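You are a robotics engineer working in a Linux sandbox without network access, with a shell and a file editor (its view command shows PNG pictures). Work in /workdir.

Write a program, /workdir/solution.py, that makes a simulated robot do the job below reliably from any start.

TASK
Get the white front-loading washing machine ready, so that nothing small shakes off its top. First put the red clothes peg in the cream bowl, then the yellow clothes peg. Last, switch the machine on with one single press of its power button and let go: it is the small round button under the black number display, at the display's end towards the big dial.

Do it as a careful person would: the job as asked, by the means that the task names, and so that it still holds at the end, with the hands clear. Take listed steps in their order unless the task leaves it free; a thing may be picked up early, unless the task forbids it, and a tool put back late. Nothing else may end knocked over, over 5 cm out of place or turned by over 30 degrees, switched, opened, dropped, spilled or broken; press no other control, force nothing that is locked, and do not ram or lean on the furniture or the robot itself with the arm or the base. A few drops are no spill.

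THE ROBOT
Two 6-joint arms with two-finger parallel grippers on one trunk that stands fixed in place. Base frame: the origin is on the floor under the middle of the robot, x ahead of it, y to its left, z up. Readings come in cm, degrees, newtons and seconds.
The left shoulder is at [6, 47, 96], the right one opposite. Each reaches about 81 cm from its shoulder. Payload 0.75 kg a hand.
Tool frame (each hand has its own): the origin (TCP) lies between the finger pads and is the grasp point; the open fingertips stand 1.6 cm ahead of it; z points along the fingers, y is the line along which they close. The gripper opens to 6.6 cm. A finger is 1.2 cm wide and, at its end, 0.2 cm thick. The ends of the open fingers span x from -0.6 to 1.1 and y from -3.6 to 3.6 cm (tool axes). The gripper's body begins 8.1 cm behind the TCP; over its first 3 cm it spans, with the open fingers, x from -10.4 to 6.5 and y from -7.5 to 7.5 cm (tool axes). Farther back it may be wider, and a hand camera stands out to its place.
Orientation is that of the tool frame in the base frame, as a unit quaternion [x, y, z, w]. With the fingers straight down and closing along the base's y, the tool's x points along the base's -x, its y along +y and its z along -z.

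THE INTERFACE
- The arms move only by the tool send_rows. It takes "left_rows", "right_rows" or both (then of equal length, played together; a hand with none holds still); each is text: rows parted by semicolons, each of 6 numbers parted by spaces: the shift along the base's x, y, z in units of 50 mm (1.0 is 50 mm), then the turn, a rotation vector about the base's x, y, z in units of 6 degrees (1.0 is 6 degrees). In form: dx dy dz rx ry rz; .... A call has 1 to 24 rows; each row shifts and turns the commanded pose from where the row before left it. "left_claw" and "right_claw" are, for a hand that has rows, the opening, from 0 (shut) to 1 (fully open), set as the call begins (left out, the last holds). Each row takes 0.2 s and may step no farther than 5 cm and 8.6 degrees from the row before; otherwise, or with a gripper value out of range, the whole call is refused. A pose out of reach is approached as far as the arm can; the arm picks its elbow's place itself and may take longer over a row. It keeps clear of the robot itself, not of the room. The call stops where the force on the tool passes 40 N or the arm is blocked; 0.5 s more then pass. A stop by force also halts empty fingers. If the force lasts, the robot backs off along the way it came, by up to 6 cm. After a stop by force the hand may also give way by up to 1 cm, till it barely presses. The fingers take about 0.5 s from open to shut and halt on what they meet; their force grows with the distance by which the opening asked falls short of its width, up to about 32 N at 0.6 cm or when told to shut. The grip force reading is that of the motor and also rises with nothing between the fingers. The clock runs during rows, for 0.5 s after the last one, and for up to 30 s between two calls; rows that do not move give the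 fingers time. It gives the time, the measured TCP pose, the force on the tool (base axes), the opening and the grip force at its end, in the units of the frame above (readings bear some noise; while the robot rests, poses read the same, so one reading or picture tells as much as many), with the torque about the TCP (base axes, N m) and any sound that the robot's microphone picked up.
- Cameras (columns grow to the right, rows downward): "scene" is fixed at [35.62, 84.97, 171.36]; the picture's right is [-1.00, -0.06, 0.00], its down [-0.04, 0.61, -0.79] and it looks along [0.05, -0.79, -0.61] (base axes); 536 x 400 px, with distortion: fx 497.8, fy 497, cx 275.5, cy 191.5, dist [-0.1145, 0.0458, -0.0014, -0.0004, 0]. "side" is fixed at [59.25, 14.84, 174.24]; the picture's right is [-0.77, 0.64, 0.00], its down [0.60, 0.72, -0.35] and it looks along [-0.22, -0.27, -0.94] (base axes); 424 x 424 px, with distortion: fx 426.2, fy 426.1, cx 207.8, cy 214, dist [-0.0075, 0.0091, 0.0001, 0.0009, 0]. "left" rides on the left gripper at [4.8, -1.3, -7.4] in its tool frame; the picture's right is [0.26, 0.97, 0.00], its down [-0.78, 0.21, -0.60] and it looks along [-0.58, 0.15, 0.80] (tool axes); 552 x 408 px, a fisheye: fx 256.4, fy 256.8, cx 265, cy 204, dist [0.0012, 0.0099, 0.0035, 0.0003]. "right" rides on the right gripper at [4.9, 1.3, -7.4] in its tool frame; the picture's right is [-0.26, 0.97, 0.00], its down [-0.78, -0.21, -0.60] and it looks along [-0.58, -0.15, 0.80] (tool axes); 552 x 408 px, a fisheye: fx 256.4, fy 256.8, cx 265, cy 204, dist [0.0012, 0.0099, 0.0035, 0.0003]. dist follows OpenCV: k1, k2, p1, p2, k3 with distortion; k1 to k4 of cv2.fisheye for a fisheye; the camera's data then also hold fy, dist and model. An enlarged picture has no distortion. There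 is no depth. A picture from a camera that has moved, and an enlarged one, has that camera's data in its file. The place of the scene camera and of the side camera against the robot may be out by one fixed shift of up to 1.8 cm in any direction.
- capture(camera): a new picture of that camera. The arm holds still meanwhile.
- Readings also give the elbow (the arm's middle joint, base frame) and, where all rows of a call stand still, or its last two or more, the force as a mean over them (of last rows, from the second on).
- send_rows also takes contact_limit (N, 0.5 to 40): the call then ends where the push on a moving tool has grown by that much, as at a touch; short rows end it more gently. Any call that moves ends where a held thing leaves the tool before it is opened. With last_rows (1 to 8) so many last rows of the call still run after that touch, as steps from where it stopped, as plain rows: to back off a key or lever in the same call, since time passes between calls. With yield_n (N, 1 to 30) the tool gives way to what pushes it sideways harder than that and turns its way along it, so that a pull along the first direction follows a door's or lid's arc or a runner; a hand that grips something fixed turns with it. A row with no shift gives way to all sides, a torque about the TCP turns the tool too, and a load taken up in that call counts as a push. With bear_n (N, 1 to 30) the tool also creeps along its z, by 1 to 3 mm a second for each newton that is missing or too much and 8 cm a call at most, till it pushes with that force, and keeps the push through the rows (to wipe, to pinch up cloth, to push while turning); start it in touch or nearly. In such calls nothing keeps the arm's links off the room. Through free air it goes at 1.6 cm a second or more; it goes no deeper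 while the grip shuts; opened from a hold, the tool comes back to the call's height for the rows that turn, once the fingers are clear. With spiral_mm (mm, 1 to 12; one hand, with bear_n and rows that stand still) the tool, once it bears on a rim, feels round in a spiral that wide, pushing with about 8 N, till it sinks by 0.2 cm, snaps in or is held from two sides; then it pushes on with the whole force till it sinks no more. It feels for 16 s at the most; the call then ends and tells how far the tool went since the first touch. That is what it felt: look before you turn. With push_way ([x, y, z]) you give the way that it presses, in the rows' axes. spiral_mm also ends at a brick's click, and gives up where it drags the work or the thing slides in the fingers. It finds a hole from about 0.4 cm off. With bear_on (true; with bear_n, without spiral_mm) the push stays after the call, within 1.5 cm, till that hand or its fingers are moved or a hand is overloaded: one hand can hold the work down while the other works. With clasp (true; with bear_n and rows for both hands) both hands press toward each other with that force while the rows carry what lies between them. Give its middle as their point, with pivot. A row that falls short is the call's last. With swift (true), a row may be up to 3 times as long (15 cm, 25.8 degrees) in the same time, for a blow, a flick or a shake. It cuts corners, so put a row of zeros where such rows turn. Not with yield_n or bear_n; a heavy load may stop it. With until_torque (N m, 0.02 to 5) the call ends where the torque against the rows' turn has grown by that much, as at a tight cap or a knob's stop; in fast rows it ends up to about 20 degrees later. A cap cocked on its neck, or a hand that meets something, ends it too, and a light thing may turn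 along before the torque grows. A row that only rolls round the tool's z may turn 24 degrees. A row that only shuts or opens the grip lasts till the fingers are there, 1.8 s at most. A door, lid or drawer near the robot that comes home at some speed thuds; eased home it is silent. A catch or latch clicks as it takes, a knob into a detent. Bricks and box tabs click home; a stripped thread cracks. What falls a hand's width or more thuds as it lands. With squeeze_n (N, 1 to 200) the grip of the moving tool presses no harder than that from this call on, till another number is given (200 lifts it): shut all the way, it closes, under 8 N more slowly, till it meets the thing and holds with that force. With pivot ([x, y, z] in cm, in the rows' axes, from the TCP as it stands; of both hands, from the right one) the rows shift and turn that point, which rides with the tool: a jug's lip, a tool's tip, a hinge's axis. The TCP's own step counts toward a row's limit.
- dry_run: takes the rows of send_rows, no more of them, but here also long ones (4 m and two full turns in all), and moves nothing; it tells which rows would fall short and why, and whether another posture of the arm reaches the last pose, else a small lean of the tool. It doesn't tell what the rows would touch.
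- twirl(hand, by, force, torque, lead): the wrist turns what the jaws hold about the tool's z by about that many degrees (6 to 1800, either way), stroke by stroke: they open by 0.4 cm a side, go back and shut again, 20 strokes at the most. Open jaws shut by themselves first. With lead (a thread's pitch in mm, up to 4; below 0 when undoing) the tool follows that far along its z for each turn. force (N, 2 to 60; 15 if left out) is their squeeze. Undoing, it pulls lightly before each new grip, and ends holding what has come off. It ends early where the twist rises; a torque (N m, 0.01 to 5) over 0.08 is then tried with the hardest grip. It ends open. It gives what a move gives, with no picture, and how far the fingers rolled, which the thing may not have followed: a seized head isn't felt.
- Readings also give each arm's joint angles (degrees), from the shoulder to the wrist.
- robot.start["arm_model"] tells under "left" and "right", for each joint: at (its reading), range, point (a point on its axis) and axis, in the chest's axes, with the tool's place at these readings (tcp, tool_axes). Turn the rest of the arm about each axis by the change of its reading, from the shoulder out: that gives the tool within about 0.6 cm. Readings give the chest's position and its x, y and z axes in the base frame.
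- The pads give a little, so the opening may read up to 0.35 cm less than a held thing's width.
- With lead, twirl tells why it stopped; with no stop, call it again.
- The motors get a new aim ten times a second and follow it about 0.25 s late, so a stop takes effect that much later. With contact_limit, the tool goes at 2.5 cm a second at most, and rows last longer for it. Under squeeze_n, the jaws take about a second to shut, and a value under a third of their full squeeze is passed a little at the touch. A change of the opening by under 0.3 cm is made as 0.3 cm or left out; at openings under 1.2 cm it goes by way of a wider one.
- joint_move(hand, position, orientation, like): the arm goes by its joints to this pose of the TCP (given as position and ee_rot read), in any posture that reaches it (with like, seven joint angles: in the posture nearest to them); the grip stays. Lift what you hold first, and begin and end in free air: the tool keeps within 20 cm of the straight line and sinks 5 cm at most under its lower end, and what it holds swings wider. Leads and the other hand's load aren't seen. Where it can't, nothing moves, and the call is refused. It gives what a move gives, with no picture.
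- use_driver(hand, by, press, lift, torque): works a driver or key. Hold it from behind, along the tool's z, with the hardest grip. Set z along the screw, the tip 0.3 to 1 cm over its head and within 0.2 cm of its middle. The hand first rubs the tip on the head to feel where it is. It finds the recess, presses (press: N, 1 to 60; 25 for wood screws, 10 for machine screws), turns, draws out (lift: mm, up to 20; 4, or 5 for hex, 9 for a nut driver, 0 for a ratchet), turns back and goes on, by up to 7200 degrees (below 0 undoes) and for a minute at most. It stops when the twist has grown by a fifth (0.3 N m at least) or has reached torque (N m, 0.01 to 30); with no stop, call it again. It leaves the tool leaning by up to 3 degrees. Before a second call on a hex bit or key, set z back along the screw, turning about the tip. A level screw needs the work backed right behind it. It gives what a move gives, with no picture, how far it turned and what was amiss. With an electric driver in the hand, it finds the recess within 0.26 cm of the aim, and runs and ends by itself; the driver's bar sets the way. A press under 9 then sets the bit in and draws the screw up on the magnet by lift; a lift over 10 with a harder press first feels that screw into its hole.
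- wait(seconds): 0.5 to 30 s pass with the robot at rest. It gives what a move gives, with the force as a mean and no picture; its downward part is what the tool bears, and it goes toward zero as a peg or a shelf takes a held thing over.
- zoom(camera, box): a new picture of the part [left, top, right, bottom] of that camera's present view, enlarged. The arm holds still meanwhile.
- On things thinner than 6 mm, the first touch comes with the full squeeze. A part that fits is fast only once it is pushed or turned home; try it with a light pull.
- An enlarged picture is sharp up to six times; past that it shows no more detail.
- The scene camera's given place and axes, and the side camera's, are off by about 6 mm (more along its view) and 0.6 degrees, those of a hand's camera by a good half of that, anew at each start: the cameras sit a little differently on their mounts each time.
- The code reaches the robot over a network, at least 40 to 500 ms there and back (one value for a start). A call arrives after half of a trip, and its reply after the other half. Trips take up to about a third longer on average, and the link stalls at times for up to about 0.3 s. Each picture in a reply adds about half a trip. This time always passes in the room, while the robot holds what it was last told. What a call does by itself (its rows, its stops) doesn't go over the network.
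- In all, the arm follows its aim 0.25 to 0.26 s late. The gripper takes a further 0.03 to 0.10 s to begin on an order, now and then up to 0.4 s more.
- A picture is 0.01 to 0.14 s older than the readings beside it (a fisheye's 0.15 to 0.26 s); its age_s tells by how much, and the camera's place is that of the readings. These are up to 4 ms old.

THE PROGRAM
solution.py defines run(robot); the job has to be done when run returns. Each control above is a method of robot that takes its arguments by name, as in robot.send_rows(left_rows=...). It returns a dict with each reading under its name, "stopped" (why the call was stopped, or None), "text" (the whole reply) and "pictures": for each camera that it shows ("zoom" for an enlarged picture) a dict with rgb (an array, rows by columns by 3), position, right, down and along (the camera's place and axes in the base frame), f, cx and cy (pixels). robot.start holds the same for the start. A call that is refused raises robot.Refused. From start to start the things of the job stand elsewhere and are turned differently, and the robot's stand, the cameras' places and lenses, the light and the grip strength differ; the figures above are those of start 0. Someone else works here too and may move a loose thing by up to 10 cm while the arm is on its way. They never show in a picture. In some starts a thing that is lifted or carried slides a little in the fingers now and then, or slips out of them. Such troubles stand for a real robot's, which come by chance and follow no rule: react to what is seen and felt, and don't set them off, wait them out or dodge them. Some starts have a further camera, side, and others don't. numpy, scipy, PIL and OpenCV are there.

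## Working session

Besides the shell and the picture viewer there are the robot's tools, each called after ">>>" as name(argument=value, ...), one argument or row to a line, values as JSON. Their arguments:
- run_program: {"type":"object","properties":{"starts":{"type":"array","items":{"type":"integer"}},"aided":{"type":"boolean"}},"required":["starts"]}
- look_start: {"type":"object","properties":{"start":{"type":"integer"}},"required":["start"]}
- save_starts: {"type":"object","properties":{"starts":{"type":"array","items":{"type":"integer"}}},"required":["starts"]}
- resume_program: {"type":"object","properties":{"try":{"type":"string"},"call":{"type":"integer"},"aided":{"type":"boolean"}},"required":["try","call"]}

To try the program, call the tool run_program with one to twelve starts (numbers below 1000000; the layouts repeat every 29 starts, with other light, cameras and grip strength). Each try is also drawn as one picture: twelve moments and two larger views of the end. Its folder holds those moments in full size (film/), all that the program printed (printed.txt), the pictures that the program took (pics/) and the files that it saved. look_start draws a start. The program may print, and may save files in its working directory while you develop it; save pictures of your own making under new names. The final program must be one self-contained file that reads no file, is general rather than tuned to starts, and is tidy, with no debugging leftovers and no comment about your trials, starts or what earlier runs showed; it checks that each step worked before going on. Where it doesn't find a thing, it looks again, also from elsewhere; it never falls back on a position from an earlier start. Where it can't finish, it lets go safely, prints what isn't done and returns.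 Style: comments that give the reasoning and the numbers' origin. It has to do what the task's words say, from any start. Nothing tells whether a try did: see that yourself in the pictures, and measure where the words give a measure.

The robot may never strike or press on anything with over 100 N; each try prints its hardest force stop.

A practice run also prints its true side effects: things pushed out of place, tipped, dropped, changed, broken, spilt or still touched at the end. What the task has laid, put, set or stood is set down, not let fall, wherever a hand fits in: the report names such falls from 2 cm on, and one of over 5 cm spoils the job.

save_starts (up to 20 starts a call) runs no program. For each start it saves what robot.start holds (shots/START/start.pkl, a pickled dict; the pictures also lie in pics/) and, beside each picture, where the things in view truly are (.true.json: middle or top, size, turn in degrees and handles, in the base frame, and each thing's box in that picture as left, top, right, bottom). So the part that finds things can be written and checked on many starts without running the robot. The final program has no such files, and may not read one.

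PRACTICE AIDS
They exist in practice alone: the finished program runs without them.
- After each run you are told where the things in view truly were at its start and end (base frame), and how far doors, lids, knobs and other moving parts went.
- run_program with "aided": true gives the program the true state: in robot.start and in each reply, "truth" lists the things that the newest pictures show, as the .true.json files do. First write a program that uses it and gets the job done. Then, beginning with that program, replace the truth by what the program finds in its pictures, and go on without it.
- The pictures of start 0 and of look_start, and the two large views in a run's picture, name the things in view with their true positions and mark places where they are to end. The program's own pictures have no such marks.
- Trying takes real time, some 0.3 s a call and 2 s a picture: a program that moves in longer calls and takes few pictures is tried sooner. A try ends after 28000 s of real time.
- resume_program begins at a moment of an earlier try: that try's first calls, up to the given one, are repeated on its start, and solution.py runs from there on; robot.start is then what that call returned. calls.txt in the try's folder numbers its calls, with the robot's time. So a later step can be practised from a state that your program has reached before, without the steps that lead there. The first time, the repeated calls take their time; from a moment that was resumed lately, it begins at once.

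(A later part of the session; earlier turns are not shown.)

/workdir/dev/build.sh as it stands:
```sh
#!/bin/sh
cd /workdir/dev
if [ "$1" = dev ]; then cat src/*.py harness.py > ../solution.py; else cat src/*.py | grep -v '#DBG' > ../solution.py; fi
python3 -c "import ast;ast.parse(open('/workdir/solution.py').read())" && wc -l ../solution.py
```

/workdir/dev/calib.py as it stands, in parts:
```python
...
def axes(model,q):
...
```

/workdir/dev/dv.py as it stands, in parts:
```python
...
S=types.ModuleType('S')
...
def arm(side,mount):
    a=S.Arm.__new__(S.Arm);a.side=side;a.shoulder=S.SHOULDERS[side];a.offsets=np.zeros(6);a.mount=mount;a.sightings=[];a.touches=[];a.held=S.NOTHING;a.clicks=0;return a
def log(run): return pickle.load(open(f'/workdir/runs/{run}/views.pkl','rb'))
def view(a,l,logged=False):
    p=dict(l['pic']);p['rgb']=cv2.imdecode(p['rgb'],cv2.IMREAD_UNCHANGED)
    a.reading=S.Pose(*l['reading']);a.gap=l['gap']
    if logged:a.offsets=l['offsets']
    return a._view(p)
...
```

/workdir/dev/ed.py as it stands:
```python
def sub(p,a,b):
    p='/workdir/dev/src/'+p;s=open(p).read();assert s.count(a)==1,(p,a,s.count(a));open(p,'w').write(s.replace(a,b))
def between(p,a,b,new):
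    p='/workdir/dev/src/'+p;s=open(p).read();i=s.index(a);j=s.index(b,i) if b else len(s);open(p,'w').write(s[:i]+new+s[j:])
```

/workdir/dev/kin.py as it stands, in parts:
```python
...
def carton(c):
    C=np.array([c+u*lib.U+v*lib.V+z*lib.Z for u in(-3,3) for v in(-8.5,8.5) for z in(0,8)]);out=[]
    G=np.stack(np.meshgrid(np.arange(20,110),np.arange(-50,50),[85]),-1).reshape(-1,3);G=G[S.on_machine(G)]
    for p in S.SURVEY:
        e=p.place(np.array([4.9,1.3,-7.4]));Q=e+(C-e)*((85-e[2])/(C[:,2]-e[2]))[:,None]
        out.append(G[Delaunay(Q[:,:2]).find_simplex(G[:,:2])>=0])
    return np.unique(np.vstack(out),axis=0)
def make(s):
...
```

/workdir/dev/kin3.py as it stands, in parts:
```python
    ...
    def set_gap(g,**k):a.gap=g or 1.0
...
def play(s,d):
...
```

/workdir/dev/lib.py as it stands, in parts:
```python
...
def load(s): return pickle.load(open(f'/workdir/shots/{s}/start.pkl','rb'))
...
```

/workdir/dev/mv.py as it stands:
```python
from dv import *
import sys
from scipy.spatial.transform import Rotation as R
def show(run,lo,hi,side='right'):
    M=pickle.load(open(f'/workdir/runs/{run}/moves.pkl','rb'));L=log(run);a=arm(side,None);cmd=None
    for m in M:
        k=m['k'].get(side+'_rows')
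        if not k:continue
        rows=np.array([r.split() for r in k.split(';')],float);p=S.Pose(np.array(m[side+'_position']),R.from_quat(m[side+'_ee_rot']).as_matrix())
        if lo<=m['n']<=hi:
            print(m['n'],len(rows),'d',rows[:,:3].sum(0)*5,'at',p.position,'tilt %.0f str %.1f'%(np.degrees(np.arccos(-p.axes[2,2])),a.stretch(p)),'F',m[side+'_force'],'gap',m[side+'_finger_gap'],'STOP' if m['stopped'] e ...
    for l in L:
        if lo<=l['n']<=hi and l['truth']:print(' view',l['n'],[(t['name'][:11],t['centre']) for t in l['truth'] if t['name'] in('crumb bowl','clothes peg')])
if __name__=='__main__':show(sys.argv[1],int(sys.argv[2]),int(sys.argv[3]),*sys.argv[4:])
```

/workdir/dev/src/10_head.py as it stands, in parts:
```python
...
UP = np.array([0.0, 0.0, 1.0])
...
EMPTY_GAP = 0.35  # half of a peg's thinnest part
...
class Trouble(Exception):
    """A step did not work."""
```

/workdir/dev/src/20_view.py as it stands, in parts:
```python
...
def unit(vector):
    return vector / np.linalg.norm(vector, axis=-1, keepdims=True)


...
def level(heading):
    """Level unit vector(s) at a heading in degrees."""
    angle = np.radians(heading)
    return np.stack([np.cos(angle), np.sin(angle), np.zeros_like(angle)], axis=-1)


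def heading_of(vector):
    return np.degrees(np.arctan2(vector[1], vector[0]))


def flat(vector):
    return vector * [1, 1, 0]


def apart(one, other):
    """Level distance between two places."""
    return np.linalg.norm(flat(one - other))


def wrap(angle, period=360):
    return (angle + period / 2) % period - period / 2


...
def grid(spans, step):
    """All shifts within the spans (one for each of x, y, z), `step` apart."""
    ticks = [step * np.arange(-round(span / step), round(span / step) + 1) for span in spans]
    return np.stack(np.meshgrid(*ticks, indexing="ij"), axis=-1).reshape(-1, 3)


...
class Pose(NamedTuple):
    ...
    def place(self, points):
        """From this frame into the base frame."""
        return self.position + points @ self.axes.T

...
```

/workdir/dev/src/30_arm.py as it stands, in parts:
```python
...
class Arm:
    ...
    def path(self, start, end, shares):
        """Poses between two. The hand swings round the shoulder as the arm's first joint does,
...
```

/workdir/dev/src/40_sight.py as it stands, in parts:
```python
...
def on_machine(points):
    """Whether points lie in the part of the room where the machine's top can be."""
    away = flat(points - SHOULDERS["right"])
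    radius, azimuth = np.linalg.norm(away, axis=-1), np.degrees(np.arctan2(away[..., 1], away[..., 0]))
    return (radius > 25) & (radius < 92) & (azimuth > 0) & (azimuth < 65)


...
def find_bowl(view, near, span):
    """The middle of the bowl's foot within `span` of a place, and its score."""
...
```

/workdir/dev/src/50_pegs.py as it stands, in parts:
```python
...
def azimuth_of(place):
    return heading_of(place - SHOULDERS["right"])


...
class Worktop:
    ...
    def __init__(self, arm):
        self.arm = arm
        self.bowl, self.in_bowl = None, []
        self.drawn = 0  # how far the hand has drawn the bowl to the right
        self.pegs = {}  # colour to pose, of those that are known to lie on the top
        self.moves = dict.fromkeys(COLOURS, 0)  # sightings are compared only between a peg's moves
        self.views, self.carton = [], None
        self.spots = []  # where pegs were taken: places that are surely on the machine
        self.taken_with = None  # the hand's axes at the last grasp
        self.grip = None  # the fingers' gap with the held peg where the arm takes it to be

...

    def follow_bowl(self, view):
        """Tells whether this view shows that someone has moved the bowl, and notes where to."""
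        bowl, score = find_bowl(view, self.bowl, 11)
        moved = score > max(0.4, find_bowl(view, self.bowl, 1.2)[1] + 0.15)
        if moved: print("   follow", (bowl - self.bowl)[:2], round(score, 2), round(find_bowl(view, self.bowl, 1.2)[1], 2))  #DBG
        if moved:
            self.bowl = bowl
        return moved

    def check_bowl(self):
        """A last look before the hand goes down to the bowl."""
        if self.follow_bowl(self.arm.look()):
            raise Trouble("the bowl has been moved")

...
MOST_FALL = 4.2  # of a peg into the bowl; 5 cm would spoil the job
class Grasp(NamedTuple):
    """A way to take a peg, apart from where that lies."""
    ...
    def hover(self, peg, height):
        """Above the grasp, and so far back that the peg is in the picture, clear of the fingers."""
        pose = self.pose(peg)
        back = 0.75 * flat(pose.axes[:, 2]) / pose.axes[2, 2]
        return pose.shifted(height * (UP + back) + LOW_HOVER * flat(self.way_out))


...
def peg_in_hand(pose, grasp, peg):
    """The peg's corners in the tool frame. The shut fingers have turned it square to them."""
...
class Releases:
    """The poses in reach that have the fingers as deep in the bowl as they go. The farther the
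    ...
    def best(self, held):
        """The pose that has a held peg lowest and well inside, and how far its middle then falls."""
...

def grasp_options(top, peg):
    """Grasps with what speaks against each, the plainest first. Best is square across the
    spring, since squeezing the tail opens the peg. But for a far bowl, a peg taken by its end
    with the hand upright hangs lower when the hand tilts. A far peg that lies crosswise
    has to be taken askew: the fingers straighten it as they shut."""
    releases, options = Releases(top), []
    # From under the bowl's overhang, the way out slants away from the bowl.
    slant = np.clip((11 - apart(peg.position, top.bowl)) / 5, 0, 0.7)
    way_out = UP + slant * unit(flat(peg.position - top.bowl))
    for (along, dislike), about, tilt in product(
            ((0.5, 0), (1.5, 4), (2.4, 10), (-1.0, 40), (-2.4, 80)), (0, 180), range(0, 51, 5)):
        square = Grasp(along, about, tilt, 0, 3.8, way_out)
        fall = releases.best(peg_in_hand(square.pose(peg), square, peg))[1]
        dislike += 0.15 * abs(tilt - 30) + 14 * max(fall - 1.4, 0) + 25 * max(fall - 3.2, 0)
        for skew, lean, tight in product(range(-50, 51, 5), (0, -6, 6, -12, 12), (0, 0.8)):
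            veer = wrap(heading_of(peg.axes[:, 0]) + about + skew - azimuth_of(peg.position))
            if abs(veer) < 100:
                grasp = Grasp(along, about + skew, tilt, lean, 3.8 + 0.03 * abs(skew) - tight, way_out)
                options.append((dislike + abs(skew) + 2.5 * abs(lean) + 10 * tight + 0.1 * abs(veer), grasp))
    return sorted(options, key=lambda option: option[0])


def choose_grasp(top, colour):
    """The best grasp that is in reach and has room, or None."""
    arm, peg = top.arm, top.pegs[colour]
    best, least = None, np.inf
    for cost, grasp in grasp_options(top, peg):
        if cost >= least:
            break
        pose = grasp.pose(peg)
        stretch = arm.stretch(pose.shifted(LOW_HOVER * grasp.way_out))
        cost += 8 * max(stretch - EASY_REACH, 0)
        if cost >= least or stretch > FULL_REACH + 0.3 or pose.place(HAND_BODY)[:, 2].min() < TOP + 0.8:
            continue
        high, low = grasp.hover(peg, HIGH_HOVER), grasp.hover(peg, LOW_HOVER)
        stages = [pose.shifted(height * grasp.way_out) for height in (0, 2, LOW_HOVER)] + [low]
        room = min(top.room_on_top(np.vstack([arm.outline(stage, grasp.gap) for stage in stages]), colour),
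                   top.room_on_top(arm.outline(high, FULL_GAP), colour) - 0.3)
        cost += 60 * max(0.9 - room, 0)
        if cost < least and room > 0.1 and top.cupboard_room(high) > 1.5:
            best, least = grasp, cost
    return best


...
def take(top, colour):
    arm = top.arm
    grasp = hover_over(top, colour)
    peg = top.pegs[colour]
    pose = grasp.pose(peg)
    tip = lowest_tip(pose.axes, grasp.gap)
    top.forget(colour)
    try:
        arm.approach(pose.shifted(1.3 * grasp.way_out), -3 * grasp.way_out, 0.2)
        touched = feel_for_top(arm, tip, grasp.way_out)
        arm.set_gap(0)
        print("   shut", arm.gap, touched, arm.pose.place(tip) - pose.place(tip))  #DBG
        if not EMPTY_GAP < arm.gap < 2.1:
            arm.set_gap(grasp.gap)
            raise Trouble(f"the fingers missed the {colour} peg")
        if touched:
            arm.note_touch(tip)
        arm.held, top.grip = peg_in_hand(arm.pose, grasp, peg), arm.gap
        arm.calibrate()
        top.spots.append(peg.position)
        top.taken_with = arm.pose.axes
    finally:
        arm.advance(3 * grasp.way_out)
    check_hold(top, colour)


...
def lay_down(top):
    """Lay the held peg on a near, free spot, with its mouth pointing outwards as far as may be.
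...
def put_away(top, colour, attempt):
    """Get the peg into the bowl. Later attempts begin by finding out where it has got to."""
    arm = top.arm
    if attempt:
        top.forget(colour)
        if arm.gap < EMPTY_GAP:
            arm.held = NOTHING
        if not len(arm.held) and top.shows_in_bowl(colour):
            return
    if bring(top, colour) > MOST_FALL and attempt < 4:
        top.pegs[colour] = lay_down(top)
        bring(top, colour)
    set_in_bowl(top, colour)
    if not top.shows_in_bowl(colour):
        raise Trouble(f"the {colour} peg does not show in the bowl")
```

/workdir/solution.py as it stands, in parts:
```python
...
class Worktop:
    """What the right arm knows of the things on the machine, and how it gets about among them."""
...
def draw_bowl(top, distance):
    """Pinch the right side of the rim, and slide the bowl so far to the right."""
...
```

```bash
cd /workdir/dev; cat /tmp/v2.py; python3 - <<'E'
from dv import *
for run,lo,hi in(('025_start3',78,150),('025_start17',20,80)):
    print(run)
    for l in log(run):
        if lo<=l['n']<=hi:
            T=l['truth'] or []
            print(l['n'],'z' if 'model' not in l['pic'] or l['pic'].get('model')!='fisheye' else ' ',l['reading'][0].round(0),l['gap'],[(t['name'][-4:],t['centre']) for t in T if t['name'] in('crumb bowl','clothes peg')])
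E
```

```text
import sys; sys.path.insert(0,'/workdir/dev')
from dv import *
ims=[]
for arg in sys.argv[1:]:
    run,ns=arg.split(':');L=log(run)
    for l in L:
        if str(l['n']) in ns.split(','):
            a=arm(l['side'],l['mount']);v=view(a,l,True);im=v.rgb.copy()
            cv2.putText(im,f"{l['n']} gap {l['gap']}",(5,20),0,.7,(255,0,255),2);ims.append(im)
    print([l['n'] for l in L])
sheet(ims,3,w=414,h=306)
025_start3
82   [ 70. -24.  94.] 6.56 [(' peg', [75.7, -22.3, 85.9]), ('bowl', [75.2, -21.9, 88.2]), (' peg', [57.8, -8.6, 85.5])]
84   [50. -6. 96.] 6.56 [(' peg', [75.7, -22.3, 85.9]), ('bowl', [75.2, -21.9, 88.2]), (' peg', [57.8, -8.6, 85.5])]
85 z [50. -6. 96.] 6.56 [(' peg', [75.7, -22.3, 85.9]), ('bowl', [75.2, -21.9, 88.2]), (' peg', [57.8, -8.6, 85.5])]
87   [54. -8. 91.] 4.08 [(' peg', [75.7, -22.3, 85.9]), ('bowl', [75.2, -21.9, 88.2]), (' peg', [57.8, -8.6, 85.5])]
88 z [54. -8. 91.] 4.08 [(' peg', [75.7, -22.3, 85.9]), ('bowl', [75.2, -21.9, 88.2]), (' peg', [57.8, -8.6, 85.5])]
91   [ 72. -29.  97.] 6.56 [(' peg', [75.7, -22.3, 85.9]), ('bowl', [75.2, -21.9, 88.2]), (' peg', [57.8, -8.6, 85.5])]
93   [ 69. -24.  94.] 6.56 [(' peg', [75.7, -22.3, 85.9]), ('bowl', [75.2, -21.9, 88.2]), (' peg', [57.8, -8.6, 85.5])]
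94   [ 69. -24.  94.] 6.56 [(' peg', [75.7, -22.3, 85.9]), ('bowl', [75.2, -21.9, 88.2]), (' peg', [57.8, -8.6, 85.5])]
96   [ 63. -23. 101.] 6.56 [(' peg', [75.7, -22.3, 85.9]), ('bowl', [75.2, -21.9, 88.2]), (' peg', [57.8, -8.6, 85.5])]
98   [ 49. -30.  98.] 6.56 [(' peg', [75.7, -22.3, 85.9]), ('bowl', [75.2, -21.9, 88.2]), (' peg', [57.8, -8.6, 85.5])]
99 z [ 49. -30.  98.] 6.56 [(' peg', [75.7, -22.3, 85.9]), ('bowl', [75.2, -21.9, 88.2]), (' peg', [57.8, -8.6, 85.5])]
101   [50. -7. 95.] 6.56 [(' peg', [75.7, -22.3, 85.9]), ('bowl', [75.2, -21.9, 88.2]), (' peg', [57.8, -8.6, 85.5])]
102 z [50. -7. 95.] 6.56 [(' peg', [75.7, -22.3, 85.9]), ('bowl', [75.2, -21.9, 88.2]), (' peg', [57.8, -8.6, 85.5])]
104   [54. -8. 91.] 4.08 [(' peg', [75.7, -22.3, 85.9]), ('bowl', [75.2, -21.9, 88.2]), (' peg', [57.8, -8.6, 85.5])]
105 z [54. -8. 91.] 4.08 [(' peg', [75.7, -22.3, 85.9]), ('bowl', [75.2, -21.9, 88.2]), (' peg', [57.8, -8.6, 85.5])]
109   [ 54. -11.  96.] 6.56 [(' peg', [75.7, -22.3, 85.9]), ('bowl', [75.2, -21.9, 88.2]), (' peg', [57.8, -8.6, 85.5])]
110 z [ 54. -11.  96.] 6.56 [(' peg', [75.7, -22.3, 85.9]), ('bowl', [75.2, -21.9, 88.2]), (' peg', [57.8, -8.6, 85.5])]
112   [55. -9. 91.] 5.16 [(' peg', [75.7, -22.3, 85.9]), ('bowl', [75.2, -21.9, 88.2]), (' peg', [57.8, -8.6, 85.5])]
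113 z [55. -9. 91.] 5.16 [(' peg', [75.7, -22.3, 85.9]), ('bowl', [75.2, -21.9, 88.2]), (' peg', [57.8, -8.6, 85.5])]
130   [ 72. -28.  97.] 6.59 [(' peg', [75.7, -22.3, 85.9]), ('bowl', [75.2, -21.9, 88.2]), (' peg', [54.0, -19.1, 85.5])]
132   [ 69. -24.  94.] 6.59 [(' peg', [75.7, -22.3, 85.9]), ('bowl', [75.2, -21.9, 88.2]), (' peg', [54.0, -19.1, 85.5])]
133   [ 69. -24.  94.] 6.59 [(' peg', [75.7, -22.3, 85.9]), ('bowl', [75.2, -21.9, 88.2]), (' peg', [54.0, -19.1, 85.5])]
135   [ 63. -23. 101.] 6.59 [(' peg', [75.7, -22.3, 85.9]), ('bowl', [75.2, -21.9, 88.2]), (' peg', [54.0, -19.1, 85.5])]
137   [ 50. -30.  98.] 6.59 [(' peg', [75.7, -22.3, 85.9]), ('bowl', [75.2, -21.9, 88.2]), (' peg', [54.0, -19.1, 85.5])]
138 z [ 50. -30.  98.] 6.59 [(' peg', [75.7, -22.3, 85.9]), ('bowl', [75.2, -21.9, 88.2]), (' peg', [54.0, -19.1, 85.5])]
140   [ 53. -21.  95.] 6.59 [(' peg', [75.7, -22.3, 85.9]), ('bowl', [75.2, -21.9, 88.2]), (' peg', [54.0, -19.1, 85.5])]
141 z [ 53. -21.  95.] 6.59 [(' peg', [75.7, -22.3, 85.9]), ('bowl', [75.2, -21.9, 88.2]), (' peg', [54.0, -19.1, 85.5])]
143   [ 53. -19.  91.] 3.78 [(' peg', [75.7, -22.3, 85.9]), ('bowl', [75.2, -21.9, 88.2]), (' peg', [54.0, -19.1, 85.5])]
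144 z [ 53. -19.  91.] 3.78 [(' peg', [75.7, -22.3, 85.9]), ('bowl', [75.2, -21.9, 88.2]), (' peg', [54.0, -19.1, 85.5])]
025_start17
20 z [ 49. -30.  98.] 6.6 [(' peg', [53.5, -16.8, 85.5]), ('bowl', [75.0, -17.6, 88.2]), (' peg', [57.7, -8.8, 85.5])]
21 z [ 49. -30.  98.] 6.6 [(' peg', [53.5, -16.8, 85.5]), ('bowl', [75.0, -17.6, 88.2]), (' peg', [57.7, -8.8, 85.5])]
24   [ 68. -22.  96.] 6.6 [(' peg', [53.5, -16.8, 85.5]), ('bowl', [75.0, -17.6, 88.2]), (' peg', [57.7, -8.8, 85.5])]
27   [ 51. -21.  96.] 6.6 [(' peg', [53.5, -16.8, 85.5]), ('bowl', [75.0, -17.6, 88.2]), (' peg', [57.7, -8.8, 85.5])]
29   [ 53. -20.  91.] 5.01 [(' peg', [53.5, -16.8, 85.5]), ('bowl', [75.0, -17.6, 88.2]), (' peg', [57.7, -8.8, 85.5])]
42   [ 61. -21.  97.] 0.52 [(' peg', [57.8, -19.9, 95.0]), ('bowl', [75.0, -17.6, 88.2]), (' peg', [57.7, -8.8, 85.5])]
44   [ 54. -18.  95.] 0.52 [(' peg', [50.7, -20.0, 94.3]), ('bowl', [75.0, -17.6, 88.2]), (' peg', [57.7, -8.8, 85.5])]
57   [ 55. -17.  93.] 6.6 [(' peg', [52.9, -18.2, 85.5]), ('bowl', [75.0, -17.6, 88.2]), (' peg', [57.7, -8.8, 85.5])]
59   [ 56. -17.  91.] 3.8 [(' peg', [52.9, -18.2, 85.5]), ('bowl', [75.0, -17.6, 88.2]), (' peg', [57.7, -8.8, 85.5])]
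73   [ 68. -21.  97.] 6.6 [(' peg', [52.8, -18.6, 85.5]), ('bowl', [75.0, -17.6, 88.2]), (' peg', [57.7, -8.8, 85.5])]
75   [ 61. -22.  99.] 6.6 [(' peg', [52.8, -18.6, 85.5]), ('bowl', [75.0, -17.6, 88.2]), (' peg', [57.7, -8.8, 85.5])]
77   [ 49. -30.  97.] 6.6 [(' peg', [52.8, -18.6, 85.5]), ('bowl', [75.0, -17.6, 88.2]), (' peg', [57.7, -8.8, 85.5])]
78 z [ 49. -30.  97.] 6.6 [(' peg', [52.8, -18.6, 85.5]), ('bowl', [75.0, -17.6, 88.2]), (' peg', [57.7, -8.8, 85.5])]
80   [ 44. -27.  99.] 6.6 [(' peg', [52.8, -18.6, 85.5]), ('bowl', [75.0, -17.6, 88.2]), (' peg', [57.7, -8.8, 85.5])]
```

```bash
cd /workdir/dev; python3 /tmp/v2.py 025_start3:87,104,112,130 025_start17:27,29,42,57,59 >/dev/null; python3 mv.py 025_start3 113 128 | cut -c1-140
```

```text
114 8 d [ 0.27  1.26 -2.72] at [55.08 -7.85 88.31] tilt 21 str 58.6 F [6.5, 2.2, 6.4] gap 5.16  
115 10 d [ 0.12  0.31 -0.01] at [55.21 -7.57 88.33] tilt 21 str 59.0 F [-2.9, -2.4, 3.7] gap 5.16  
116 2 d [ 0.   0.  -0.3] at [55.17 -7.55 87.92] tilt 21 str 58.9 F [8.3, 5.3, 5.6] gap 5.16  
117 2 d [ 0.   0.  -0.3] at [55.22 -7.53 87.72] tilt 21 str 58.9 F [2.7, 2.0, 4.6] gap 5.16  
118 2 d [ 0.   0.  -0.3] at [55.24 -7.52 87.51] tilt 21 str 58.8 F [6.3, 4.8, 6.6] gap 5.16  
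119 2 d [ 0.   0.  -0.3] at [55.25 -7.5  87.23] tilt 21 str 58.8 F [6.3, 4.2, 6.4] gap 5.16  
120 2 d [ 0.   0.  -0.3] at [55.22 -7.55 86.99] tilt 21 str 58.7 F [-13.2, -10.3, 3.2] gap 5.18  
121 2 d [ 0.   0.  -0.3] at [55.25 -7.54 86.98] tilt 21 str 58.7 F [7.7, 4.1, 10.2] gap 5.21  
122 2 d [0.   0.   0.31] at [55.25 -7.55 86.97] tilt 21 str 58.7 F [12.7, 6.2, 11.0] gap 5.21  
123 5 d [0. 0. 0.] at [55.12 -7.52 86.64] tilt 21 str 58.7 F [-7.9, -5.2, 2.4] gap 0.0  
124 5 d [0. 0. 0.] at [55.53 -7.52 86.98] tilt 22 str 58.7 F [6.4, 4.2, 5.2] gap 5.1  
125 6 d [0. 0. 3.] at [55.   -7.62 88.52] tilt 20 str 59.2 F [-20.6, -13.2, -4.2] gap 5.18  
126 11 d [0.52 0.36 8.77] at [55.81 -7.04 95.66] tilt 25 str 59.7 F [23.5, 15.2, 2.6] gap 5.18  
127 2 d [-3.04 -2.08  0.  ] at [52.79 -9.08 96.2 ] tilt 25 str 56.3 F [23.7, 17.0, 3.2] gap 5.18  
128 24 d [ 18.91 -19.48  -1.34] at [ 71.42 -28.36  96.91] tilt 41 str 57.3 F [-20.8, -5.6, -2.0] gap 6.59  
 view 113 [('clothes peg', [75.7, -22.3, 85.9]), ('crumb bowl', [75.2, -21.9, 88.2]), ('clothes peg', [57.8, -8.6, 85.5])]
```

View /tmp/a.png

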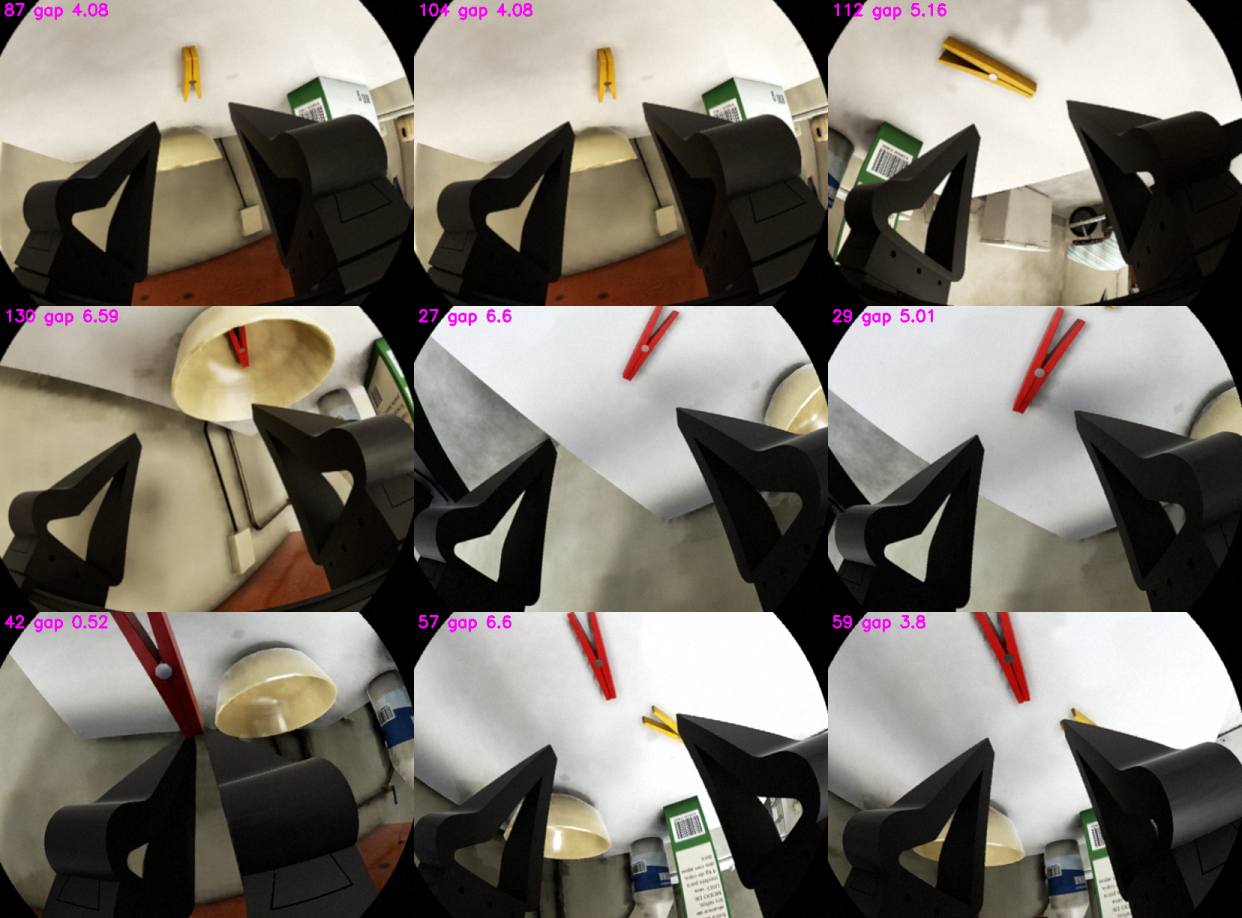

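```bash
cd /workdir/dev; cat > t_f.py <<'E'
"""follow_bowl statistics on logged hand views"""
from dv import *
import sys,os
rng=np.random.default_rng(0);rows=[]
runs=sorted(glob.glob('/workdir/runs/0*_start*'));runs=[os.path.basename(r) for r in runs if os.path.basename(r)[:3] in('018','022','025') and os.path.exists(r+'/views.pkl')]
for run in runs[int(sys.argv[1])::2]:
    L=log(run);off=None
    for l in L:
        if l['side']!='right' or l['pic'].get('model')!='fisheye' or l['n']<22:continue
        b=[t for t in l['truth'] or [] if t['name']=='crumb bowl']
        if not b:continue
        b=np.array([*b[0]['centre'][:2],85.]);a=arm('right',l['mount']);v=view(a,l,True)
        dist=S.apart(b,v.camera.position)
        if dist<18 and l['gap']>6:   # a look from before the bowl gives the calibrated frame's offset
            p,s=S.find_bowl(v,b,2.4)
            if s>.5:off=p-b
        if off is None:continue
        for k in range(3):
            d=0*b if k==0 else rng.uniform(5,10)*S.level(rng.uniform(0,360))
            old=b+off+d
            if not S.on_machine(old):continue
            p,s=S.find_bowl(v,old,11);so=S.find_bowl(v,old,1.2)[1]
            rows.append((run,l['n'],l['gap'],dist,k>0,S.apart(p,b+off),S.apart(p,old),s,so,v.camera.position[2],S.apart(p,v.camera.position)))
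pickle.dump(rows,open(f'/tmp/f{sys.argv[1]}.pkl','wb'))
E
time (python3 t_f.py 0 & python3 t_f.py 1; wait)
cat > /tmp/an.py <<'E'
import pickle,numpy as np
R=pickle.load(open('/tmp/f0.pkl','rb'))+pickle.load(open('/tmp/f1.pkl','rb'))
A=np.array([r[2:] for r in R],float);gap,dist,mv,err,sh,s,so,z,dp=A.T
print(len(R),(mv==0).sum())
for r in R:
    if not r[4] and r[7]>.3 and r[7]>r[8]+.07:print(r[:2],np.round(r[2:],2))
for name,c in dict(now=s>np.maximum(.4,so+.15),half=(s>.4)&(so<.5*s),six=(s>.4)&(so<.6*s),p25=s>np.maximum(.4,so+.25),p20=s>np.maximum(.4,so+.2)).items():
    print(name,'false',(c&(mv==0)).sum(),'| near det %.2f wrong %d'%((c&(err<3))[(mv>0)&(dist<18)].mean(),(c&(err>=3))[(mv>0)&(dist<18)].sum()),'| far det %.2f wrong %d'%((c&(err<3))[(mv>0)&(dist>=18)].mean(),(c&(err>=3))[(mv>0)&(dist>=18)].sum()))
E
python3 /tmp/an.py
```

```text
864 288
('022_start31', 44) [  0.92  11.64   0.     5.26   5.26   0.54   0.16 101.52  11.51]
('022_start31', 46) [ 0.92 15.01  0.    5.43  5.43  0.48  0.17 99.91 14.98]
('022_start31', 48) [ 0.92  9.01  0.    5.64  5.64  0.46  0.16 99.94  8.46]
('025_start3', 87) [ 4.08 35.25  0.   10.67 10.67  0.52  0.36 92.16 45.83]
('025_start3', 104) [ 4.08 35.34  0.    9.84  9.84  0.53  0.35 92.05 45.11]
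now false 5 | near det 0.82 wrong 4 | far det 0.35 wrong 5
half false 3 | near det 0.79 wrong 4 | far det 0.33 wrong 4
six false 3 | near det 0.82 wrong 4 | far det 0.35 wrong 5
p25 false 3 | near det 0.78 wrong 4 | far det 0.32 wrong 4
p20 false 3 | near det 0.82 wrong 4 | far det 0.35 wrong 5
real	0m28.371s
user	0m50.969s
sys	0m3.078s
```

```bash
cd /workdir/dev; grep -h "shut" ../runs/02[1-5]*/printed.txt ../runs/018*/printed.txt | awk '{print $2}' | sort -n | uniq -c | awk '{printf "%s:%s ",$2,$1}'; echo; python3 - <<'E'
from ed import *
between('50_pegs.py','    def follow_bowl(self','    def check_bowl(self','''    def follow_bowl(self, view):
        """Tells whether this view shows that someone has moved the bowl, and notes where to.
        A far find is left aside: it is out of the hand's way, and its distance is unsure."""
        bowl, score = find_bowl(view, self.bowl, 11)
        moved = (score > 0.4 and apart(bowl, view.camera.position) < 28
                 and find_bowl(view, self.bowl, 1.2)[1] < 0.6 * score)
        if moved: print("   follow", (bowl - self.bowl)[:2], round(score, 2), round(find_bowl(view, self.bowl, 1.2)[1], 2))  #DBG
        if moved:
            self.bowl = bowl
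        return moved

''')
sub('50_pegs.py','''        """Above the grasp, and so far back that the peg is in the picture, clear of the fingers."""
        pose = self.pose(peg)
''','''        """Above the peg's middle, and so far back that it is in the picture, clear of the fingers."""
        pose = self._replace(along=0).pose(peg)
''')
between('50_pegs.py','def grasp_options(','def choose_grasp(','''def grasp_options(top, colour):
    """Grasps with what speaks against each, the plainest first. Best is square across the
    spring, since squeezing the tail opens the peg. But for a far bowl, a peg taken by its end
    with the hand upright hangs lower when the hand tilts. A far peg that lies crosswise
    has to be taken askew: the fingers straighten it as they shut, but slip off if near an end."""
    peg, releases, options = top.pegs[colour], Releases(top), []
    # From under the bowl's overhang, the way out slants away from the bowl.
    slant = np.clip((11 - apart(peg.position, top.bowl)) / 5, 0, 0.7)
    way_out = UP + slant * unit(flat(peg.position - top.bowl))
    for (along, dislike), about, tilt in product(
            ((0.5, 0), (1.5, 4), (2.4, 10), (-1.0, 40), (-2.4, 80)), (0, 180), range(0, 51, 5)):
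        square = Grasp(along, about, tilt, 0, 3.8, way_out)
        fall = releases.best(peg_in_hand(square.pose(peg), square, peg))[1]
        if colour not in top.laid:  # a grasp that is much worse is mended by a second one
            fall = min(fall, MOST_FALL + 0.4)
        dislike += 0.15 * abs(tilt - 30) + 14 * max(fall - 1.4, 0) + 25 * max(fall - 3.2, 0)
        for skew, lean, tight in product(range(-50, 51, 5), (0, -6, 6, -12, 12), (0, 0.8)):
            veer = wrap(heading_of(peg.axes[:, 0]) + about + skew - azimuth_of(peg.position))
            if abs(veer) < 100 and abs(along) + 0.05 * abs(skew) < 3.05:
                grasp = Grasp(along, about + skew, tilt, lean, 3.8 + 0.03 * abs(skew) - tight, way_out)
                options.append((dislike + abs(skew) + 2.5 * abs(lean) + 10 * tight + 0.1 * abs(veer), grasp))
    return sorted(options, key=lambda option: option[0])


''')
sub('50_pegs.py','grasp_options(top, peg):\n        if','grasp_options(top, colour):\n        if')
sub('50_pegs.py','''        top.pegs[colour] = lay_down(top)
''','''        top.pegs[colour] = lay_down(top)
        top.laid.add(colour)
''')
sub('50_pegs.py','''        self.taken_with = None''','''        self.laid = set()  # the pegs that were laid down to be taken in a better way
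        self.taken_with = None''')
sub('50_pegs.py','''        if not EMPTY_GAP < arm.gap < 2.1:
            arm.set_gap(grasp.gap)
            raise Trouble(f"the fingers missed the {colour} peg")''','''        if not 0.65 < arm.gap < 2.1:  # a sound grasp near the mouth reads 0.8
            arm.set_gap(grasp.gap)
            raise Trouble(f"the fingers got no good hold of the {colour} peg")''')
E
cat > /tmp/d3.py <<'E'
import sys;sys.path.insert(0,'/workdir/dev')
from kin3 import *
import re
for s in range(29):
    ok,o,f_=play(s,np.zeros(3));print(ok,re.sub(r' \[ ?[-\d.]+ +[-\d.]+ ?\]','',o).replace('grasp ','').replace('.0,',',').replace('release','rel').replace(' 0.0 |',' |').replace('[0.0, 0.0] ',''))
E
python3 /tmp/d3.py > /tmp/k1.txt 2>&1 & python3 kin3.py 5 70 > /tmp/k2.txt 2>&1; wait; cut -c1-230 /tmp/k1.txt; cut -c1-330 /tmp/k2.txt
```

```text
0.0:2 0.59:1 0.78:2 0.79:1 0.81:4 0.82:2 0.83:3 0.89:1 0.92:3 0.94:4 0.95:1 0.96:2 0.97:3 0.99:2 1.04:6 1.05:4 1.06:5 1.07:4 1.08:5 1.09:5 1.1:5 1.12:5 1.13:4 1.14:4 1.15:9 1.16:4 1.17:1 1.18:2 1.19:7 1.2:2 1.21:1 1.22:1 
True 0 [0, 0.0] R71 r 23 [0.5, 0, 30, 0, 3.8] | rel 2.8 tilt 46 58.3 | y 17 [0.5, 0, 35, 0, 3.8] | rel 2.9 tilt 46 58.3
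True 1 [0, 0.0] R76 r 135 [1.5, -20, 0, 0, 4.4] | rel 4.4 tilt 62 58.6 | y 42 [1.5, 0, 40, 0, 3.8] | rel 5.0 tilt 62 58.6
True 2 [0, 0.0] R73 r -47 [1.5, 0, 15, 0, 3.8] | rel 3.4 tilt 54 58.5 | y -150 [0.5, 180, 45, 0, 3.8] | rel 4.4 tilt 54 58.5
True 3 [0, 0.0] R74 r 2 [1.5, 0, 15, 0, 3.8] | rel 3.4 tilt 54 58.7 | y 152 [0.5, 190, 45, 0, 4.1] | rel 4.4 tilt 54 58.7
True 4 [0, 0.0] R68 r 38 [0.5, 0, 30, 0, 3.8] | rel 1.7 tilt 34 57.7 | y 50 [0.5, -5, 35, -12, 4.0] | rel 2.4 tilt 34 57.5
True 5 [0, 0.0] R71 r -164 [0.5, 180, 30, 0, 3.8] | rel 3.1 tilt 46 58.5
True 6 [0, 0.0] R72 r -125 [0.5, 180, 30, 0, 3.8] | rel 3.8 tilt 48 58.7 | y 8 [0.5, 0, 35, 0, 3.8] | rel 3.6 tilt 48 58.7
True 7 [0, 0.0] R65 r -57 [0.5, 0, 30, 0, 3.8] | rel 1.6 tilt 26 57.9 | y -124 [1.5, 180, 25, 0, 3.8] | rel 2.3 tilt 24 57.6
True 8 [0, 0.0] R71 r -131 [0.5, 180, 30, 0, 3.8] | rel 3.1 tilt 46 58.4 | y 140 [0.5, 190, 50, 0, 4.1] | rel 3.3 tilt 42 58.9
True 9 [0, 0.0] R72 y 52 [0.5, -5, 40, 0, 4.0] | rel 3.6 tilt 48 58.6
True 10 [0, 0.0] R73 r 131 [0.5, 180, 30, 0, 3.8] | rel 4.1 tilt 48 58.8 | y -74 [0.5, 160, 45, 0, 4.4] | rel 4.1 tilt 48 58.8
True 11 [0, 0.0] R71 r -59 [0.5, 0, 30, 0, 3.8] | rel 2.6 tilt 40 58.8 | y -58 [0.5, 140, 35, -12, 5.0] | rel 2.6 tilt 40 58.8
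True 12 [0, 0.0] R72 r 149 [0.5, 180, 30, 0, 3.8] | rel 3.5 tilt 48 58.8 | y 57 [-1, 0, 50, 0, 3.8] | rel 3.8 tilt 46 58.7
True 13 [0, 0.0] R70 r 38 [0.5, 0, 30, 0, 3.8] | rel 2.2 tilt 40 58.9 | y 42 [0.5, 0, 45, 0, 3.8] | rel 2.6 tilt 40 58.9
True 14 [0, 0.0] R71 r 102 [0.5, 185, 30, 0, 4.0] | rel 3.1 tilt 46 58.5 | y -62 [0.5, 0, 35, 0, 3.8] | rel 2.9 tilt 46 58.5
True 15 [0, 0.0] R75 r -127 [-1, 180, 10, 0, 3.8] | rel 4.1 tilt 58 58.8 | y 160 [0.5, 190, 50, 0, 4.1] | rel 5.1 tilt 50 58.5
True 16 [0, 0.0] R68 r 93 [0.5, 0, 5, 0, 3.8] | rel 2.9 tilt 34 57.9 | y 42 [0.5, 0, 40, 0, 3.8] | rel 2.3 tilt 40 56.6
True 17 [0, 0.0] R75 r -107 [0.5, 180, 45, 0, 3.8] | laid -57 | r -57 [2.4, 0, 20, 0, 3.8] | rel 3.5 tilt 60 58.7 | y 76 [2.4, -5, 35, 0, 4.0] | rel 4.1 tilt 60 58.7
True 18 [0, 0.0] R74 r -77 [1.5, 0, 15, 0, 3.8] | rel 3.4 tilt 54 58.6 | y 145 [0.5, 185, 50, 0, 4.0] | rel 4.4 tilt 54 58.6
True 19 [0, 0.0] R68 r 47 [0.5, 0, 30, 0, 3.8] | rel 1.7 tilt 34 58.4 | y -121 [0.5, 140, 50, 0, 5.0] | rel 3.0 tilt 38 56.9
True 20 [0, 0.0] R72 r -98 [0.5, 180, 15, 0, 3.8] | rel 3.6 tilt 48 58.9 | y -139 [1.5, 175, 50, 0, 4.0] | rel 4.0 tilt 42 58.9
True 21 [0, 0.0] R66 r 106 [0.5, 180, 20, 0, 3.8] | rel 1.6 tilt 26 58.0 | y 6 [0.5, 0, 45, 0, 3.8] | rel 2.6 tilt 40 54.4
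True 22 [0, 0.0] R74 r 41 [1.5, 0, 15, 0, 3.8] | rel 3.6 tilt 56 58.7 | y -26 [0.5, 50, 50, 0, 5.3] | rel 4.6 tilt 56 58.7
True 23 [0, 0.0] R71 r 166 [0.5, 180, 30, 0, 3.8] | rel 2.8 tilt 40 58.9 | y 39 [0.5, 0, 35, 0, 3.8] | rel 2.7 tilt 40 58.9
True 24 [0, 0.0] R75 r 13 [2.4, 0, 20, 0, 3.8] | rel 3.5 tilt 60 58.8 | y -1 [2.4, 5, 40, 0, 4.0] | rel 4.3 tilt 60 58.8
True 25 [0, 0.0] R73 r 46 [1.5, 0, 20, 0, 3.8] | rel 3.3 tilt 52 58.5 | y 169 [0.5, 220, 50, 0, 5.0] | rel 4.0 tilt 48 58.8
True 26 [0, 0.0] R71 r 150 [0.5, 180, 30, 0, 3.8] | rel 2.8 tilt 40 58.9 | y 176 [0.5, 180, 50, 0, 3.8] | rel 2.9 tilt 40 58.9
True 27 [0, 0.0] R68 r 15 [0.5, 0, 30, 0, 3.8] | rel 1.7 tilt 34 57.6 | y -175 [0.5, 180, 30, 0, 3.8] | rel 2.4 tilt 32 57.6
True 28 [0, 0.0] R63 r 62 [0.5, 0, 30, 0, 3.8] | rel 1.6 tilt 26 55.9 | y -150 [0.5, 180, 30, 0, 3.8] | rel 2.2 tilt 30 54.2
26 [8.6, 3.7] R80 grasp r [ 47.4 -24.4] 150 [0.5, 180.0, 30.0, 0.0, 3.8] 0.0 | laid [ 47.43 -24.45] 110 | grasp r [ 47.4 -24.4] 110 [2.4, 0.0, 20.0, 12.0, 3.8] 0.0 | release 8.9 tilt 66 59.2 | grasp y [59.3 -4.5] 176 [0.5, 180.0, 50.0, 0.0, 3.8] 0.0 | laid [ 47.43 -24.45] -54 | grasp y [ 47.4 -24.4] -54 [2.4, 0.0, 20.0, 0.0, 3.8
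1 of 70 laid/drawn [22.  2.]
```

```bash
cd /workdir/dev; sed -i 's/^MOST_FALL = 4.2 .*/MOST_FALL = 3.7  # of a peg into the bowl: foreseen to within 1 cm, and 5 cm would spoil the job/' src/50_pegs.py
cat > /tmp/d4.py <<'E'
import sys;sys.path.insert(0,'/workdir/dev')
from kin3 import *
for s in range(int(sys.argv[1]),29,2):
  for k in (-4.5,-7,-10):
    a,t=make(s)
    if len(t.pegs)<2:continue
    d=k*S.level(S.azimuth_of(t.bowl)-90);p=t.bowl+d
    near=min(np.linalg.norm((q.place(S.grid([3.6,0,0],.4))-p)[:,:2],axis=1).min() for q in t.pegs.values())
    if near<5.5 or (t.carton is not None and t.carton.query(p[:2])[0]<7.3):continue
    t.bowl=p
    if S.choose_grasp(t,'yellow') is None:print(k,round(near,1),play(s,d)[:2])
E
python3 /tmp/d4.py 0 > /tmp/k1.txt 2>&1 & python3 /tmp/d4.py 1 > /tmp/k2.txt 2>&1; wait; cut -c1-330 /tmp/k1.txt /tmp/k2.txt
```

```text
-4.5 6.6 (True, '4 [-2.4, 3.8] R68 grasp r [ 50.5 -22.4] 38 [0.5, 0.0, 30.0, 0.0, 3.8] 0.0 | release 1.7 tilt 34 57.8 | rim 1.0 6 | grasp y [55.6 -2.3] 50 [0.5, -15.0, 40.0, 0.0, 4.2] 0.0 | release 2.3 tilt 40 56.6 | rim 1.0 -5.9999999999999964')
-10 6.7 (True, '16 [-3.7, 9.3] R69 grasp r [ 46.1 -27. ] 93 [0.5, 0.0, 5.0, 0.0, 3.8] 0.0 | release 3.0 tilt 36 58.0 | rim 1.0 6 | grasp y [60.8 -7.3] 42 [0.5, -15.0, 40.0, 0.0, 4.2] 0.0 | release 2.3 tilt 40 57.6 | rim 1.0 -6.0')
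-7 6.6 (True, '20 [-3.7, 5.9] R73 grasp r [ 52.6 -21.2] -98 [0.5, 180.0, 15.0, 0.0, 3.8] 0.0 | release 4.0 tilt 48 58.9 | rim 1.0 6 | grasp y [60.   2.6] -139 [2.4, 180.0, 50.0, 0.0, 3.8] 0.0 | release 4.1 tilt 40 59.0 | rim 1.0 -5.999999999999998')
-10 6.5 (True, '13 [-4.5, 8.9] R71 grasp r [ 49.6 -19.8] 38 [0.5, 0.0, 30.0, 0.0, 3.8] 0.0 | release 2.7 tilt 42 59.0 | rim 1.0 6 | grasp y [60.  -1.8] 42 [0.5, -10.0, 50.0, 0.0, 4.1] 0.0 | release 3.1 tilt 46 58.4 | rim 1.0 -5.999999999999997')
-4.5 7.0 (True, '19 [-2.5, 3.7] R68 grasp r [ 44.6 -22.7] 47 [0.5, 0.0, 30.0, 0.0, 3.8] 0.0 | release 1.7 tilt 34 58.6 | rim 1.0 6 | grasp y [57.8  4.3] -121 [0.5, 150.0, 50.0, 0.0, 4.7] 0.0 | release 3.0 tilt 38 57.3 | rim 1.0 -5.999999999999998')
-7 6.9 (True, '21 [-3.3, 6.2] R66 grasp r [ 51.6 -28.3] 106 [0.5, 180.0, 30.0, 0.0, 3.8] 0.0 | release 1.8 tilt 26 58.0 | rim 1.0 6 | grasp y [58.3 -3.1] 6 [0.5, 0.0, 45.0, 0.0, 3.8] 0.0 | release 2.6 tilt 40 55.1 | rim 1.0 -5.999999999999998')
```

```bash
cd /workdir/dev; ./build.sh dev; cat >> ../solution.py <<'E'
_sv=Worktop.survey
def _survey(self):
    _sv(self)
    for k in (4.5,7,10):
        t=copy(self);t.bowl=self.bowl-k*level(azimuth_of(self.bowl)-90)
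        if 'yellow' in self.pegs and choose_grasp(t,'yellow') is None:break
    draw_bowl(self,-k);self.drawn=0
    print('HOOK',k,[t['centre'] for t in self.arm.robot.truth if 'bowl' in t['name']])
Worktop.survey=_survey
E
```

```text
1432 ../solution.py
```

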